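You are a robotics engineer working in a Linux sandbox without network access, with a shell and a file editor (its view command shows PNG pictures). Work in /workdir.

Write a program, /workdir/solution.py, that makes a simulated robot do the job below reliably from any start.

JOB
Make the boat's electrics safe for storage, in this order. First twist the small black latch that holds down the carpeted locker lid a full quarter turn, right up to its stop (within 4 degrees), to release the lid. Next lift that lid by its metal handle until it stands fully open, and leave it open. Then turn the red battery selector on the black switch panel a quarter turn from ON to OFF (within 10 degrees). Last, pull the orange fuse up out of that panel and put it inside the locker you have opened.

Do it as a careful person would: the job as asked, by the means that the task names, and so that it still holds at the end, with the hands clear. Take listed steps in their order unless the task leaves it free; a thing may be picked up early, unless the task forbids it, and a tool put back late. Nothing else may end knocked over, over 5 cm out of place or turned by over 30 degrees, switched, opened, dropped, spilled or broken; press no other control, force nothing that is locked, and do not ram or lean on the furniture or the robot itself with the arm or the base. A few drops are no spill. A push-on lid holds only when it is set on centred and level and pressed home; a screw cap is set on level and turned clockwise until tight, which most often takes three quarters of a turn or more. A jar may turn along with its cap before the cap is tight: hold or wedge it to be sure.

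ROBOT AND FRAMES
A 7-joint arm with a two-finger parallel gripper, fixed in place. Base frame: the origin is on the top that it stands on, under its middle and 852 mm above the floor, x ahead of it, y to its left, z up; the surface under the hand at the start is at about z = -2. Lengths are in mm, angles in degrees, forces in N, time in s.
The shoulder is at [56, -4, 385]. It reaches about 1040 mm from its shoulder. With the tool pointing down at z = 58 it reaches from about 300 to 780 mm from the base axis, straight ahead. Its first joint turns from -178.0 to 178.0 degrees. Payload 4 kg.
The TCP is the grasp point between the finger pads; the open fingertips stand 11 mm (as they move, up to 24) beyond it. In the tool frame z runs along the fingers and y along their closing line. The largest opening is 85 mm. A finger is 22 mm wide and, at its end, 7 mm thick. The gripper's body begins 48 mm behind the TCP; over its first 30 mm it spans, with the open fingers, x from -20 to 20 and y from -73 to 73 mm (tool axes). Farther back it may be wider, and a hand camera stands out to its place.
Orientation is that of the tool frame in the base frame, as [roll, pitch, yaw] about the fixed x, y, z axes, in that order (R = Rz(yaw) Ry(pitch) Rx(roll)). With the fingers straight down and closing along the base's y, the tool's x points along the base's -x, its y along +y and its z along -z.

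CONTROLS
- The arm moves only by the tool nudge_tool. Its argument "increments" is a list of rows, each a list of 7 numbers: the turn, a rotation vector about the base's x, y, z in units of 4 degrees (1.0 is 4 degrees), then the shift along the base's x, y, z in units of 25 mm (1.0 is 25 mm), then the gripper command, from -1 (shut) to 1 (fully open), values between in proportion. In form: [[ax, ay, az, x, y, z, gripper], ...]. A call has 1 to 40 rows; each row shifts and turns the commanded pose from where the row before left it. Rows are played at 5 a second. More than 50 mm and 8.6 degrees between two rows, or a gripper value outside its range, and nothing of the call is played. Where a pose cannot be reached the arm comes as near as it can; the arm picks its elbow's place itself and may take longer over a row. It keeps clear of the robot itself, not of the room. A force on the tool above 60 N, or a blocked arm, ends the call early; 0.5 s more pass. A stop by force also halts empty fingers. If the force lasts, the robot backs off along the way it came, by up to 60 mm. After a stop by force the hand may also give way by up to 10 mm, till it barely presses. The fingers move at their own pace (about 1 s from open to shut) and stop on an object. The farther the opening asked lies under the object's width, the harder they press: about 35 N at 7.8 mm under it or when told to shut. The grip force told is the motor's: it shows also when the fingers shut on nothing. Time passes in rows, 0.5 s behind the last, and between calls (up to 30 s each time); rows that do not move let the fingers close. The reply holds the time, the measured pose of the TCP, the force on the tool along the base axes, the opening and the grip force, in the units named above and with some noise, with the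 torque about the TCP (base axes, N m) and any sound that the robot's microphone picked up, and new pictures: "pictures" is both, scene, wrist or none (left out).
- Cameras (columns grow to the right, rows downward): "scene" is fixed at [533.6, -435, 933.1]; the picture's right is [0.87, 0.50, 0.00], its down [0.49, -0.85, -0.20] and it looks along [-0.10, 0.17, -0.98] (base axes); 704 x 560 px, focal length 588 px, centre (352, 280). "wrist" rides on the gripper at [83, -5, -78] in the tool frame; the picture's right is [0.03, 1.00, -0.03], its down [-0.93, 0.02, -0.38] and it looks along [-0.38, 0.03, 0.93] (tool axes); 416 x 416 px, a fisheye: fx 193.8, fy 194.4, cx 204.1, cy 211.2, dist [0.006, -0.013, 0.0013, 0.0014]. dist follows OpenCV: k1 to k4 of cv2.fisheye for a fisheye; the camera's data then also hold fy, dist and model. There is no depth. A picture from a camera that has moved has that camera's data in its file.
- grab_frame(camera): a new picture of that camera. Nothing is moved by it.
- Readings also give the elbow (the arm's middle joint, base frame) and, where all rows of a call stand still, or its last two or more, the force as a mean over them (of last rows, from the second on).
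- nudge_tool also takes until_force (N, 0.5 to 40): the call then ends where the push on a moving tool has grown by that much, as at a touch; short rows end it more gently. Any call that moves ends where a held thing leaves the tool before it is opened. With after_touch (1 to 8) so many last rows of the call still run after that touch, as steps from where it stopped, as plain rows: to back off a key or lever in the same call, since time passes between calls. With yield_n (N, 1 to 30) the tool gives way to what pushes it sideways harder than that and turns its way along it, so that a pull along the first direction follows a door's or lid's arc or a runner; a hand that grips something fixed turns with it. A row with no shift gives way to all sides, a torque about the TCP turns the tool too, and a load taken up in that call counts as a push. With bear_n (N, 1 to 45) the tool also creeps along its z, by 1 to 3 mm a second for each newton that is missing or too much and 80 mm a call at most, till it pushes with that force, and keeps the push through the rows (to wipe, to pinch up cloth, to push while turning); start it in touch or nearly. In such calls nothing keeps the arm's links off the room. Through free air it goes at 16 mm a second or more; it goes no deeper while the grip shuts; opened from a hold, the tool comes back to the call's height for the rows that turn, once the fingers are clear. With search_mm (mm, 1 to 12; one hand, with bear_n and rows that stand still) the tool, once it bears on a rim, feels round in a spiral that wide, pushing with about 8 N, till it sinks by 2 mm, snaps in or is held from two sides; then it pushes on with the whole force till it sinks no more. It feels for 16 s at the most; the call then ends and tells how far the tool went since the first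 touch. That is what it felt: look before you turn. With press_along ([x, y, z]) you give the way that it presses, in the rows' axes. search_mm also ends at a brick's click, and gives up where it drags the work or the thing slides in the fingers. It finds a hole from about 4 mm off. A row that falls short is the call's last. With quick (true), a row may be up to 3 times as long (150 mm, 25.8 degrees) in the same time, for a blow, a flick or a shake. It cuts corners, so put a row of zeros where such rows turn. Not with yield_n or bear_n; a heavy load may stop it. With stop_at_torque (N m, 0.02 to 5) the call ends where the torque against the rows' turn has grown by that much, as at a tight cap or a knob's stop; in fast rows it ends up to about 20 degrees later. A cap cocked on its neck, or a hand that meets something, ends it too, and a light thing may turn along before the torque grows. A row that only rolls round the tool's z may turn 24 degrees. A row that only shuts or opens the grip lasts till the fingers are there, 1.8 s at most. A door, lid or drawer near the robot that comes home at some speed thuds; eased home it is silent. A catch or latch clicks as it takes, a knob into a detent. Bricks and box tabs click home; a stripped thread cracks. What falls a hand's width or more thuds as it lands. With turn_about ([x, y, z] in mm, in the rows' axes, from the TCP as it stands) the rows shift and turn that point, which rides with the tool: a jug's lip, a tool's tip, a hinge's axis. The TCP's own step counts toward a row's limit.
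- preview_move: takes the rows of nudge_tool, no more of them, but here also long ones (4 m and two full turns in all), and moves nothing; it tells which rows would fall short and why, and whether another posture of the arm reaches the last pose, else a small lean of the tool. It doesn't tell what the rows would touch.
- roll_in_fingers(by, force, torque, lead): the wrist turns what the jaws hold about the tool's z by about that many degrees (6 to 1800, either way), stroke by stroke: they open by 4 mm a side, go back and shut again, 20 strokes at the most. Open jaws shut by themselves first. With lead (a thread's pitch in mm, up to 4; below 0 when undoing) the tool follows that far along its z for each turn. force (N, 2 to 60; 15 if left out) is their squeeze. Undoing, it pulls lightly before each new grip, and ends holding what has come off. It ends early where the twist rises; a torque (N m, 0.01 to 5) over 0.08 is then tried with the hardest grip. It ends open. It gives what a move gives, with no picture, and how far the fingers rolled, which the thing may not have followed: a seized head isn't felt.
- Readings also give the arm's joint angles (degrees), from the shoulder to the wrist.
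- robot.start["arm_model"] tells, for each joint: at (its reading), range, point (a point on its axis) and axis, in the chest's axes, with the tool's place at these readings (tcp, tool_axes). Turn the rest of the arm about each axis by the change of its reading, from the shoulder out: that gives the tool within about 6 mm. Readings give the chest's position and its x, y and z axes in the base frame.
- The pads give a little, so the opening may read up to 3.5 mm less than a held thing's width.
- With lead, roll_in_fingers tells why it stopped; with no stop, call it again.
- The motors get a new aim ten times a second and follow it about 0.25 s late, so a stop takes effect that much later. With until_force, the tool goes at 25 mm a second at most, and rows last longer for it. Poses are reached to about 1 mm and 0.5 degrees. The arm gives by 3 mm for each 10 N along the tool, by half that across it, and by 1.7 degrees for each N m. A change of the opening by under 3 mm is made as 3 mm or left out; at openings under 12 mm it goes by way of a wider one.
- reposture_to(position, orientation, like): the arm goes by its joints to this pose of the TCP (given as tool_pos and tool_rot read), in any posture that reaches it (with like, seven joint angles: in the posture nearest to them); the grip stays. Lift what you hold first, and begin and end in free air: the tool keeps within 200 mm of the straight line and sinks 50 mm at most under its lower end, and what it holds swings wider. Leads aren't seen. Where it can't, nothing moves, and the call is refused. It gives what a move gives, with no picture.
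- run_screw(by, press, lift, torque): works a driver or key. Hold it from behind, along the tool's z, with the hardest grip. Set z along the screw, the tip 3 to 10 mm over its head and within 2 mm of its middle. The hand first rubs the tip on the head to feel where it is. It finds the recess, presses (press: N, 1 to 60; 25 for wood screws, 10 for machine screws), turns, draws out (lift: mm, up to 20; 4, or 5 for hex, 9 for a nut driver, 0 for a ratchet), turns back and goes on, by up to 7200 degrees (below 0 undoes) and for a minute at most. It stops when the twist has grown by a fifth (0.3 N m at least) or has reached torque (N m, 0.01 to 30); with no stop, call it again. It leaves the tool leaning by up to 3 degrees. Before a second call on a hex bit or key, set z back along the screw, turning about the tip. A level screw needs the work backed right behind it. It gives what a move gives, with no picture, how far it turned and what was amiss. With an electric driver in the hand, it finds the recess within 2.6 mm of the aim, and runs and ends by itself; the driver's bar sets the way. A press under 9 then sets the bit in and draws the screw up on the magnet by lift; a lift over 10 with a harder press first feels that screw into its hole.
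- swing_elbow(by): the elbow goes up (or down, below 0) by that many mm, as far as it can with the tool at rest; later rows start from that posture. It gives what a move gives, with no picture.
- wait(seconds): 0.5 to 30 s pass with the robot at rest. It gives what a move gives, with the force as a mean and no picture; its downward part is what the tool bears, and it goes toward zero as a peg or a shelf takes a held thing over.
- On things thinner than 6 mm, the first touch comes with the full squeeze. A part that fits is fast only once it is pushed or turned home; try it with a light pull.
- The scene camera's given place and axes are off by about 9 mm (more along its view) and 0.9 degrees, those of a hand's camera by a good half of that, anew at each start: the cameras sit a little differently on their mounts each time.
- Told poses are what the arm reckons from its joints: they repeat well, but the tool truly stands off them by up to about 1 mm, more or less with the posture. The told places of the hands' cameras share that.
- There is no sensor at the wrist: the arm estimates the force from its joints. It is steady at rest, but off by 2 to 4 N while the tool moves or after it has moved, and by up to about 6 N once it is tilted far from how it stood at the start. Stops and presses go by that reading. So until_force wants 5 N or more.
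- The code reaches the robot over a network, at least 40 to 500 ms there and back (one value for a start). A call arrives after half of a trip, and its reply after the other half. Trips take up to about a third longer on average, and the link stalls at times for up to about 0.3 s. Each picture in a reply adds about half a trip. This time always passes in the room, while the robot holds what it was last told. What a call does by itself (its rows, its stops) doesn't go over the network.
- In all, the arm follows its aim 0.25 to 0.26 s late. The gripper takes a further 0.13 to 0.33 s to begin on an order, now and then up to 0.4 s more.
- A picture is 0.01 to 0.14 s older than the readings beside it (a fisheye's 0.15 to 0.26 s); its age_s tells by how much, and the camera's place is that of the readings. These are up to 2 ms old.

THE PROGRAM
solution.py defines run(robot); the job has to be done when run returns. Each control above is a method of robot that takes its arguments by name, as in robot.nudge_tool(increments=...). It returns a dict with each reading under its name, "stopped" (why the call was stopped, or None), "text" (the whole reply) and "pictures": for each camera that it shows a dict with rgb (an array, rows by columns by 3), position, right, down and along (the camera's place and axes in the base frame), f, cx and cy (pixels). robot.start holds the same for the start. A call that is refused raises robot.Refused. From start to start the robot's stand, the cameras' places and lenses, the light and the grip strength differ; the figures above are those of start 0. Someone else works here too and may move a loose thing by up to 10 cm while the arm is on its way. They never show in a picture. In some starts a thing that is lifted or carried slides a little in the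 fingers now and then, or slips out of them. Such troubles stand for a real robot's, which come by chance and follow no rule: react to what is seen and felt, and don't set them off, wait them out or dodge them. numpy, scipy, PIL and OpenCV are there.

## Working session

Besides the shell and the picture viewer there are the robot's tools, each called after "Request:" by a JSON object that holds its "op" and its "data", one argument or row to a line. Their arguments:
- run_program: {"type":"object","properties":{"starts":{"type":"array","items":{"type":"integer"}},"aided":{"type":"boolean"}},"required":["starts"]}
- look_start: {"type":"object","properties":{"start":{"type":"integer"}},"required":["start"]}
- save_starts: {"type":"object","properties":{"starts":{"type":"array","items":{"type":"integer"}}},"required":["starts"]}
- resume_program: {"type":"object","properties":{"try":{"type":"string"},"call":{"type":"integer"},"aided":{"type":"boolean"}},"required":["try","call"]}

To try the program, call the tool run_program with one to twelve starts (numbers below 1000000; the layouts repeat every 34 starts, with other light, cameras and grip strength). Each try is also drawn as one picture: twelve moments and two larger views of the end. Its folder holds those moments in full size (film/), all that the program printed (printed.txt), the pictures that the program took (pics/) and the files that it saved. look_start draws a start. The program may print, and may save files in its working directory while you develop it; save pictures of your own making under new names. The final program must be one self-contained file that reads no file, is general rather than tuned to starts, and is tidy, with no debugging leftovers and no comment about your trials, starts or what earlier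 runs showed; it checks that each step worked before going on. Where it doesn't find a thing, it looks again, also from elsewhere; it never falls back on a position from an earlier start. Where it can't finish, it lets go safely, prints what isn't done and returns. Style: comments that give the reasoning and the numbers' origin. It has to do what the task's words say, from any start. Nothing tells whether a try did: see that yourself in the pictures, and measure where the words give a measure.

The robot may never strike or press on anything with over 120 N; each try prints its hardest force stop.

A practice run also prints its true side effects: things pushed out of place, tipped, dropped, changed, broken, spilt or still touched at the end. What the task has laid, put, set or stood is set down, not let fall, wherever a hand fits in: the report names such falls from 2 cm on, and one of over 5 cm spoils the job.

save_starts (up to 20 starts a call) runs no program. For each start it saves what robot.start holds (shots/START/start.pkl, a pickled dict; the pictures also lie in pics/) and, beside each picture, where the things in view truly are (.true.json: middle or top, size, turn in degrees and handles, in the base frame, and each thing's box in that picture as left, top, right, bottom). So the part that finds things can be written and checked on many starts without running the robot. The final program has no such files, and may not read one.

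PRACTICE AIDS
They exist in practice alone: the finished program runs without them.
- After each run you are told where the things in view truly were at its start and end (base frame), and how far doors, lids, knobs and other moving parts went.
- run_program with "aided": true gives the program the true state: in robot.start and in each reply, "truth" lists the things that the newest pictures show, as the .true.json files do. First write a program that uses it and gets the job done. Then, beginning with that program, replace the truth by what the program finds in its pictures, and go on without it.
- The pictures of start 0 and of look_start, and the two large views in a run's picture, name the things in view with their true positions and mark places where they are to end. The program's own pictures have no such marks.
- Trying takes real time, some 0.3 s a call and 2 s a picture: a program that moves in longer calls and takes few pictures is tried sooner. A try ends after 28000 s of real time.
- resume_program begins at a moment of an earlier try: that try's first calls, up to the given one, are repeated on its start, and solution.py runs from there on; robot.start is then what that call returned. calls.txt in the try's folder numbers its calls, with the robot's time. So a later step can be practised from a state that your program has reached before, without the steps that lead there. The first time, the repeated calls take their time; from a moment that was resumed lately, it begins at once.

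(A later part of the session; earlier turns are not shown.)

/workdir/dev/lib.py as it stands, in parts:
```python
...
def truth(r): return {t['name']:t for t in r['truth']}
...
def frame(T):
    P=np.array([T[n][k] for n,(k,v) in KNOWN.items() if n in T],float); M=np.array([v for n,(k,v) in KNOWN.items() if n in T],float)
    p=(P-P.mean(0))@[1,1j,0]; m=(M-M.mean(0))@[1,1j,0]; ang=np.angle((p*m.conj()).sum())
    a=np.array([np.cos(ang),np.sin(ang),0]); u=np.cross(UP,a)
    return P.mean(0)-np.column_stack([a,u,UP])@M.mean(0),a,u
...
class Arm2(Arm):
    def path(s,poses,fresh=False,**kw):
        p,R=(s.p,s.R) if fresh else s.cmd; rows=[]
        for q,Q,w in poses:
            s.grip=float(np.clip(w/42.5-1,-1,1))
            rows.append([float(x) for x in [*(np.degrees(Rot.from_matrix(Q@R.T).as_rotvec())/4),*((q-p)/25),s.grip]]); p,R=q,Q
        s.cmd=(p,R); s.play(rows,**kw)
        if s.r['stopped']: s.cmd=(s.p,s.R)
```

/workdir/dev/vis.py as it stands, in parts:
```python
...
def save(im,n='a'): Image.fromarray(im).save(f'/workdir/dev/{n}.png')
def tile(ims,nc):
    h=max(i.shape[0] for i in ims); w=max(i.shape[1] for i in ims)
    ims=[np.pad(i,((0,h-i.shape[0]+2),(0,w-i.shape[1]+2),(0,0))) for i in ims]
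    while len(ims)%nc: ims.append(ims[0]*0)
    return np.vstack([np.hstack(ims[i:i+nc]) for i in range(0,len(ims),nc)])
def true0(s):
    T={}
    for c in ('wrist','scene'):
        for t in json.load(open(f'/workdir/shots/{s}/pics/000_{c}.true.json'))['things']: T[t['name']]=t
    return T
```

View /workdir/dev/a.png

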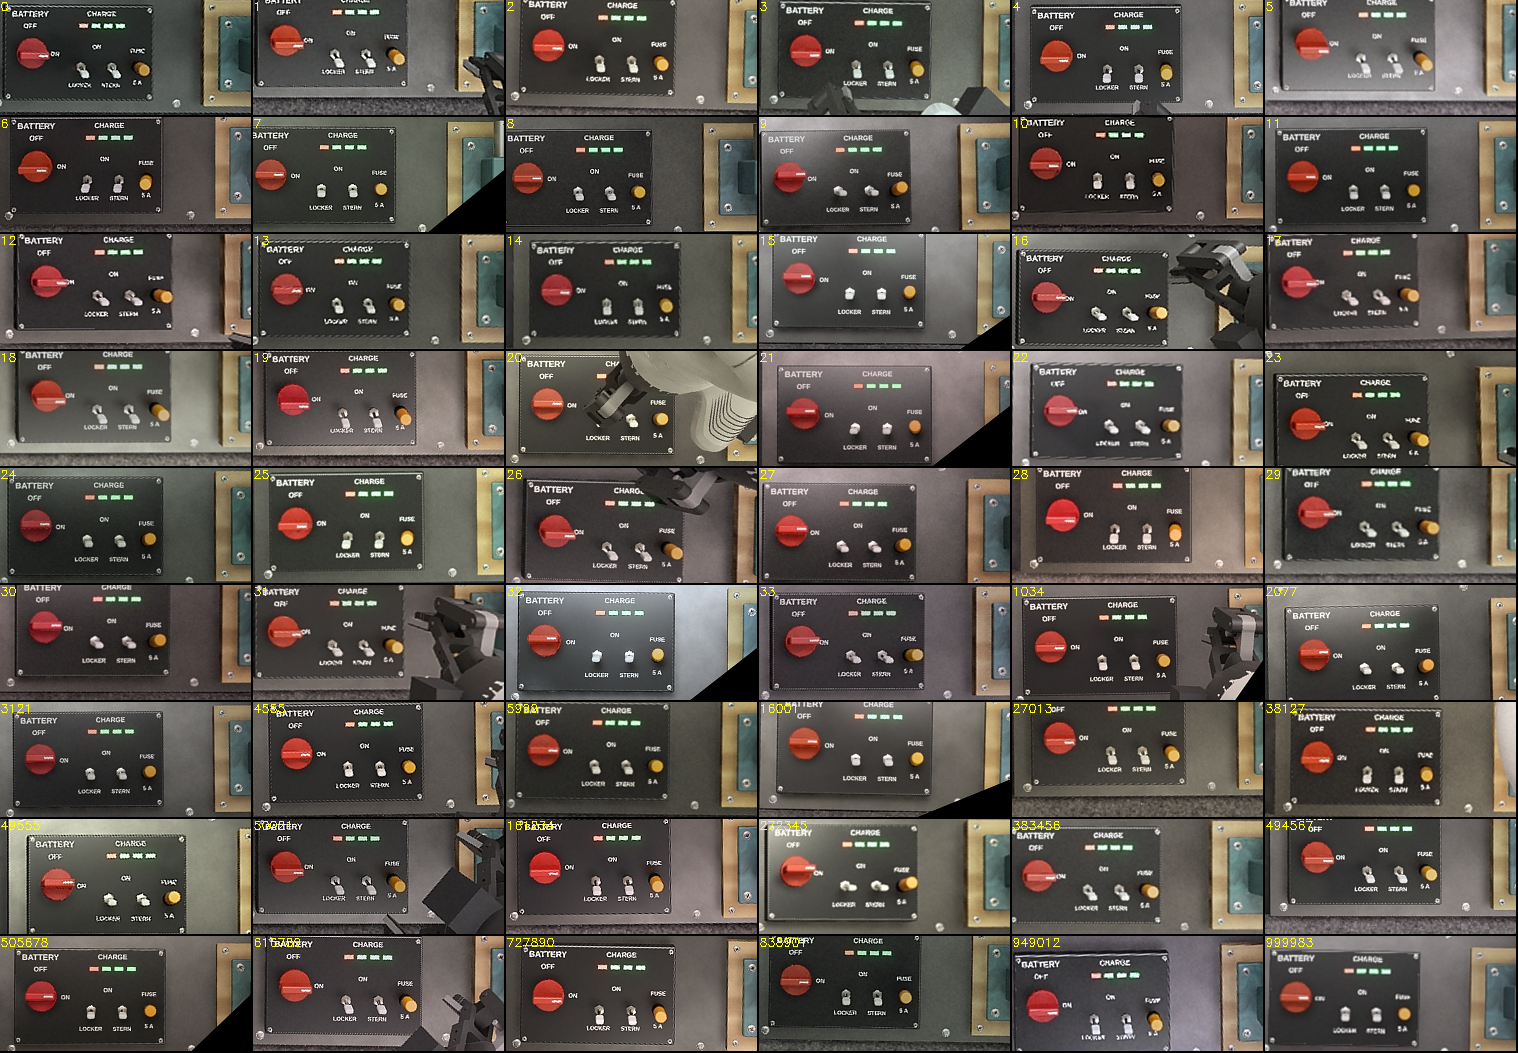

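```bash
cd /workdir; cat > dev/v1.py <<'E'
import cv2
import numpy as np
from scipy.optimize import least_squares
from scipy.spatial.transform import Rotation

X, Y, Z = np.eye(3)

def vec(*v): return np.array(v, float)
def turn(axis, deg): return Rotation.from_rotvec(axis * np.radians(deg)).as_matrix()
def heading(v): return np.degrees(np.arctan2(v[1], v[0]))

class Frame:
    def __init__(self, origin, yaw):
        self.origin, self.yaw, self.axes = np.array(origin, float), yaw, turn(Z, yaw)
    def at(self, x, y, z):
        return self.origin + np.stack(np.broadcast_arrays(x, y, z), -1) @ self.axes.T
    def local(self, p): return (p - self.origin) @ self.axes

class View:
    def __init__(self, reply, camera='wrist', mount=np.zeros(6)):
        self.lens = lens = reply['pictures'][camera]
        self.remount(mount)
        rgb = cv2.GaussianBlur(lens['rgb'].astype(np.float32), (0, 0), 0.6)
        self.grey = rgb.mean(2)
        rays = self.rays(np.stack(np.meshgrid(*map(np.arange, rgb.shape[1::-1])), -1))
        self.clear = np.ones(self.grey.shape, bool)
        if camera == 'wrist':
            t = rays @ Rotation.from_euler('xyz', reply['tool_rot'], degrees=True).as_matrix()
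            self.clear = (rays @ self.axes[:, 2] > np.cos(np.radians(56))) & (-t[..., 0] < 0.6 * t[..., 2])
        mid = self.clear & (self.grey > 30) & (self.grey < 230)
        rgb /= np.median(rgb[mid] / self.grey[mid, None], 0)
        self.rgb = rgb
        hue, self.sat, value = cv2.split(cv2.cvtColor(rgb / 255, cv2.COLOR_RGB2HSV))
        self.hue = (hue + 180) % 360 - 180
        self.chroma = self.sat * value * 255
    def remount(self, mount):
        told = np.column_stack([self.lens[k] for k in ('right', 'down', 'along')])
        self.eye = self.lens['position'] + told @ mount[:3]
        self.axes = told @ Rotation.from_rotvec(np.radians(mount[3:])).as_matrix()
    def _bend(self, t):
        return 1 + np.polyval([*self.lens['dist'][::-1], 0], t * t)
    def pixels(self, points):
        x, y, z = np.moveaxis((points - self.eye) @ self.axes, -1, 0)
        c = self.lens
        if c.get('model') == 'fisheye':
            r = np.hypot(x, y) + 1e-9
            t = np.arctan2(r, z)
            s = t * self._bend(t) / r
        else:
            s = 1 / z
        return np.stack([c['cx'] + c['f'] * x * s, c['cy'] + c.get('fy', c['f']) * y * s], -1)
    def rays(self, px):
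        c = self.lens
        x, y = (px[..., 0] - c['cx']) / c['f'], (px[..., 1] - c['cy']) / c.get('fy', c['f'])
        z = np.ones_like(x)
        if c.get('model') == 'fisheye':
            t = r = np.hypot(x, y) + 1e-9
            for _ in range(6): t = r / self._bend(np.minimum(t,1.3))
            z = r / np.tan(t)
        d = np.stack([x, y, z], -1) @ self.axes.T
        return d / np.linalg.norm(d, axis=-1, keepdims=True)
    def ground(self, px, height):
        d = self.rays(px)
        return self.eye + d * (height - self.eye[2]) / np.minimum(d[..., 2:], -1e-3)
    def sample(self, image, points):
        px = self.pixels(points).astype(np.float32)
        flat = px.reshape(-1, px.shape[-2], 2)
        image = np.where(self.clear, image, np.nan).astype(np.float32)
        return cv2.remap(image, flat, None, cv2.INTER_LINEAR, borderValue=np.nan).reshape(px.shape[:-1])
    def coloured(self, hues):
        return (self.hue > hues[0]) & (self.hue < hues[1]) & (self.sat > 0.28) & (self.chroma > 22)
    def blobs(self, hues, height):
        mask = cv2.morphologyEx(np.uint8(self.coloured(hues) & self.clear), cv2.MORPH_CLOSE, np.ones((3, 3), np.uint8))
        n, labels, stats, _ = cv2.connectedComponentsWithStats(mask)
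        for k in 1 + np.flatnonzero(stats[1:, cv2.CC_STAT_AREA] >= 20):
            pts = self.ground(np.argwhere(labels == k)[:, ::-1], height)
            var, dirs = np.linalg.eigh(np.cov(pts[:, :2].T))
            yield pts.mean(0), *(4 * np.sqrt(np.abs(var))), heading(dirs[:, 1])
RED, ORANGE = (-25, 22), (22, 62)
SEL=vec(85,309,26); FUSE=vec(105,465,26)
def find_panel(v, deck=0.):
    K = [b for b in v.blobs(RED, deck+26) if b[1] > 30 and b[2] < 65]
    F = [b for b in v.blobs(ORANGE, deck+26) if 9 < b[1] < 26 and b[2] < 45]
    pairs = [(abs(np.linalg.norm(f[0] - k[0]) - np.linalg.norm(FUSE-SEL)), k, f) for k in K for f in F]
    pairs = sorted([p for p in pairs if p[0] < 16], key=lambda p:p[0])
    if not pairs: return None
    e, k, f = pairs[0]
    yaw = heading(f[0] - k[0]) - heading(FUSE - SEL)
    fr=Frame((k[0]+f[0])/2 - turn(Z, yaw) @ (SEL+FUSE)/2, yaw); fr.info=(len(pairs),e,*k[1:3],*f[1:3])
    return fr
def calibrate(views, boat):
    x = np.zeros(7); x[6] = boat.origin[2] + 2.5
    A, U = np.meshgrid(np.arange(-170., 170), np.arange(-25., 245))
    for slack in (24, 5):
        plane = boat.at(A, U, x[6] - boat.origin[2])
        maps = []
        for v in views:
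            v.remount(x[:6])
            g = v.sample(v.grey, plane)
            maps.append(cv2.GaussianBlur(g, (5, 5), 1) - cv2.GaussianBlur(g, (15, 15), 4))
        M = []
        for i in range(len(views)):
            for j in range(i):
                P = []
                for r in range(40, 200, 22):
                    for c in range(40, 270, 22):
                        patch = maps[i][r:r + 32, c:c + 32]
                        if np.isnan(patch + maps[j][r:r + 32, c:c + 32]).any(): continue
                        area = np.nan_to_num(maps[j][r - slack:r + 32 + slack, c - slack:c + 32 + slack])
                        s = cv2.matchTemplate(area, patch, cv2.TM_CCOEFF_NORMED)
                        s = cv2.resize(s, None, fx=5, fy=5, interpolation=cv2.INTER_CUBIC)
                        _, best, _, at = cv2.minMaxLoc(s)
                        if best > 0.45:
                            p = plane[r + 16, c + 16]
                            q = p + boat.axes[:, :2] @ ((vec(*at) - 2) / 5 - slack)
                            P.append((views[i].pixels(p), views[j].pixels(q)))
                if P: M.append((views[i], views[j], np.array(P)))
        def gaps(x):
            for v in views: v.remount(x[:6])
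            return np.concatenate([(a.ground(P[:, 0], x[6]) - b.ground(P[:, 1], x[6]))[:, :2] for a, b, P in M])
        x = least_squares(lambda x: np.r_[gaps(x).ravel() / 0.5, x[:3] / 5, x[3:6] / 0.5], x, loss='soft_l1').x
        e=np.linalg.norm(gaps(x), axis=1)
        print([len(m[2]) for m in M], np.round(x, 2), np.round(np.percentile(e,[50,80,95]),2))
    return x
E
cat > dev/t1.py <<'E'
import sys,glob,time; sys.path.insert(0,'dev')
import vis,pickle,lib
from v1 import *
E=[]
for d in sorted(glob.glob('shots/*'),key=lambda x:int(x[6:])):
    s=int(d[6:]); st=pickle.load(open(d+'/start.pkl','rb')); o,a,u=lib.frame(vis.true0(s)); T=Frame(o,heading(a))
    f=find_panel(View(st,'scene')); g=find_panel(View(st,'wrist'))
    if f is None: print(s,'none',g is not None); continue
    E.append([*(T.local(f.at(*SEL))-SEL)[:2],(f.yaw-T.yaw+180)%360-180,*f.info,g is not None, 0 if g is None else np.linalg.norm(T.local(g.at(*SEL))-SEL)])
np.set_printoptions(precision=1,suppress=True,linewidth=150); E=np.array(E); print(E.min(0),E.max(0),E.mean(0),sep='\n')
ims=[]
for run in ('008_start30','010_start9','010_start0'):
    S=pickle.load(open(f'runs/{run}/shots.pkl','rb')); o,a,u=lib.frame(lib.truth(S[0])); T=Frame(o,heading(a))
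    f=find_panel(View(S[1])); print(T.local(f.at(0,150,0)),(f.yaw-T.yaw+180)%360-180,np.array(f.info),o[2]+2.5)
    V=[View(s) for s in S[2:5]]; t=time.time(); np.set_printoptions(precision=2); x=calibrate(V,f); print(time.time()-t)
    T.origin[2]=x[6]-2.5
    for v in V:
        U,A=np.meshgrid(np.arange(180,270,.3),np.arange(-110,-50,.3)); im=np.nan_to_num(v.sample(v.grey,T.at(A,U,26)))
        im=np.uint8(np.clip((im/255)**.6*300,0,255)); im=np.dstack([im]*3)
        for a_ in(-83,-77):
            for u_ in(217,241): cv2.circle(im,(int((u_-180)/.3+.5),int((a_+110)/.3+.5)),1,(255,255,0),-1)
        ims.append(im)
    for v in V[:2]:
        A,U=np.meshgrid(np.arange(-15,95,.35),np.arange(145,215,.35)); im=np.nan_to_num(v.sample(v.grey,T.at(A,U,32)))
        im=np.uint8(np.clip(im,0,255)); im=np.dstack([im]*3)
        for a_ in(-4,40,84):
            for u_ in(175,183): cv2.circle(im,(int((a_+15)/.35+.5),int((u_-145)/.35+.5)),1,(255,255,0),-1)
        ims.append(im)
vis.save(vis.tile(ims,5))
E
python dev/t1.py
```

```text
[-24.6 -35.4  -2.6   1.    0.   44.3  45.3  18.9  20.2   0.    0. ]
[27.  23.8  1.9  1.  12.2 49.7 52.9 22.5 32.   1.  20. ]
[-0.3 -2.4 -0.5  1.   2.5 47.  49.  20.6 25.9  0.7  5.5]Traceback (most recent call last):
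  File "/workdir/dev/t1.py", line 14, in <module>
    f=find_panel(View(S[1])); print(T.local(f.at(0,150,0)),(f.yaw-T.yaw+180)%360-180,np.array(f.info),o[2]+2.5)
                                            ^^^^
AttributeError: 'NoneType' object has no attribute 'at'
```

View /workdir/dev/a.png

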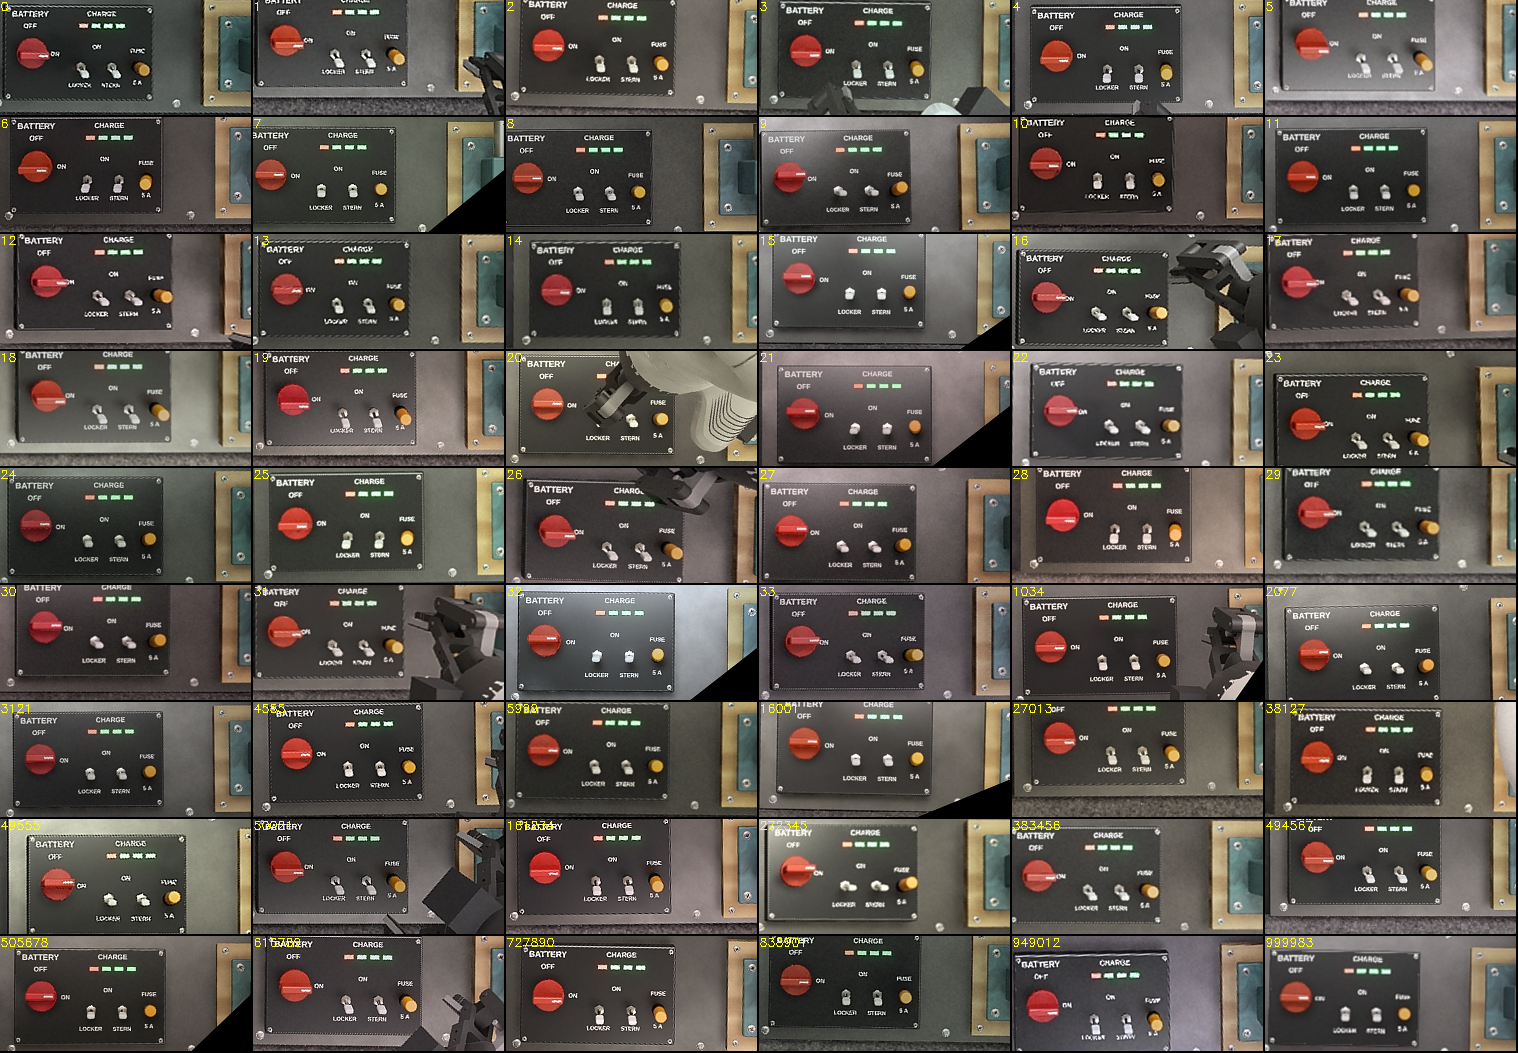

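```bash
cd /workdir; python - <<'E'
s=open('dev/t1.py').read()
s=s[:s.index("E=[]")]+s[s.index("ims=[]"):]
s=s.replace("f=find_panel(View(S[1])); print(T.local(f.at(0,150,0)),(f.yaw-T.yaw+180)%360-180,np.array(f.info),o[2]+2.5)","f=Frame(o*[1,1,0]+[6,-5,0],T.yaw+1); print(o[2]+2.5)")
open('dev/t1.py','w').write(s)
E
python dev/t1.py; grep -h plate runs/008_start30/printed.txt runs/010_start9/printed.txt runs/010_start0/printed.txt
```

```text
2.5
[26, 4] [ 6.76 -7.25 -2.99  0.06  0.14  0.58 -6.01] [ 0.13  0.42 19.13]
[29, 6, 1] [ 7.   -6.73 -2.88  0.25  0.1   0.5  -6.1 ] [0.16 0.26 5.98]
0.13163232803344727
4.5
[31, 8, 1] [-0.36 -4.13 -1.49 -0.47  0.04  0.04  4.86] [ 0.28  0.53 18.14]
[24, 7, 1] [-0.17 -4.48 -1.92 -0.62 -0.   -0.04  4.62] [0.18 0.33 7.71]
0.11019134521484375
-1.5000000000000009
[32, 17, 3] [-3.    1.54  1.49  0.02 -0.1  -0.21 -3.58] [ 0.25  0.35 19.34]
[28, 15, 3] [-2.78  0.86  0.44 -0.29 -0.12 -0.4  -3.35] [0.13 0.19 0.36]
0.13779187202453613
plate [-80.6 274.6  19.5] [-0.2, 0.1, 1.0]
plate [-79.6 275.5  20.3] [-0.3, -1.1, -0.5]
plate [-79.7 275.9  19.3] [-0.3, 0.1, 1.4]
```

View /workdir/dev/a.png

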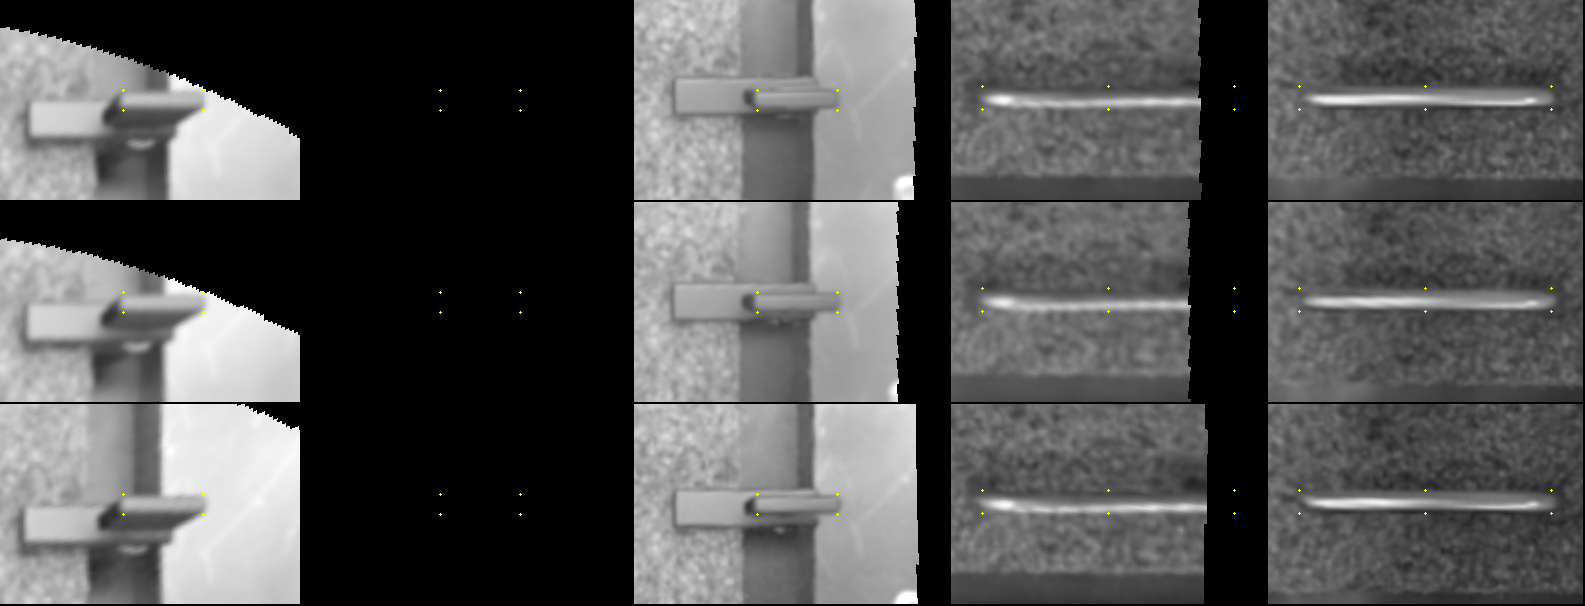

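```bash
cd /workdir; cat > dev/t2.py <<'E'
import sys,glob,time; sys.path.insert(0,'dev')
import vis,pickle,lib
from v1 import *
ims=[]
def og(v,T,ar,ur,z,res,dots=(),gam=.7):
    A,U=np.meshgrid(np.arange(*ar,res),np.arange(*ur,res)); im=np.nan_to_num(v.sample(v.grey,T.at(A,U,z)))
    im=np.uint8(np.clip((im/255)**gam*280,0,255)); im=np.dstack([im]*3)
    for a_,u_ in dots: cv2.circle(im,(int((a_-ar[0])/res+.5),int((u_-ur[0])/res+.5)),1,(255,255,0),-1)
    return im
for run in ('008_start30','010_start0'):
    S=pickle.load(open(f'runs/{run}/shots.pkl','rb')); o,a,u=lib.frame(lib.truth(S[0])); T=Frame(o,heading(a))
    f=Frame(o*[1,1,0]+[6,-5,0],T.yaw+1); D={s['tag']:s for s in S}
    V=[View(s) for s in S[2:5]]; x=calibrate(V,f); T.origin[2]=x[6]-2.5
    ims.append(og(V[0],T,(-170,170),(-30,260),2.5,.9,[(i,j) for i in(-143,0,143) for j in (0,216)]))
    ims.append(og(V[1],T,(80,170),(-35,40),2.5,.25,[(i,j) for i in(100,143) for j in (-5,0,5)]))
    ims.append(og(View(D['after locker latch'],mount=x[:6]),T,(-110,-20),(195,265),8,.25,[(i,j) for i in(-88,-42) for j in (225,237)]))
    ims.append(og(View(D['knob'],mount=x[:6]),T,(50,120),(275,345),39,.25,[(85+i,309+j) for i in(-5,5) for j in (-21,0,21)]))
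vis.save(vis.tile(ims,4))
E
python dev/t2.py >/dev/null
```

```text
(no output)
```

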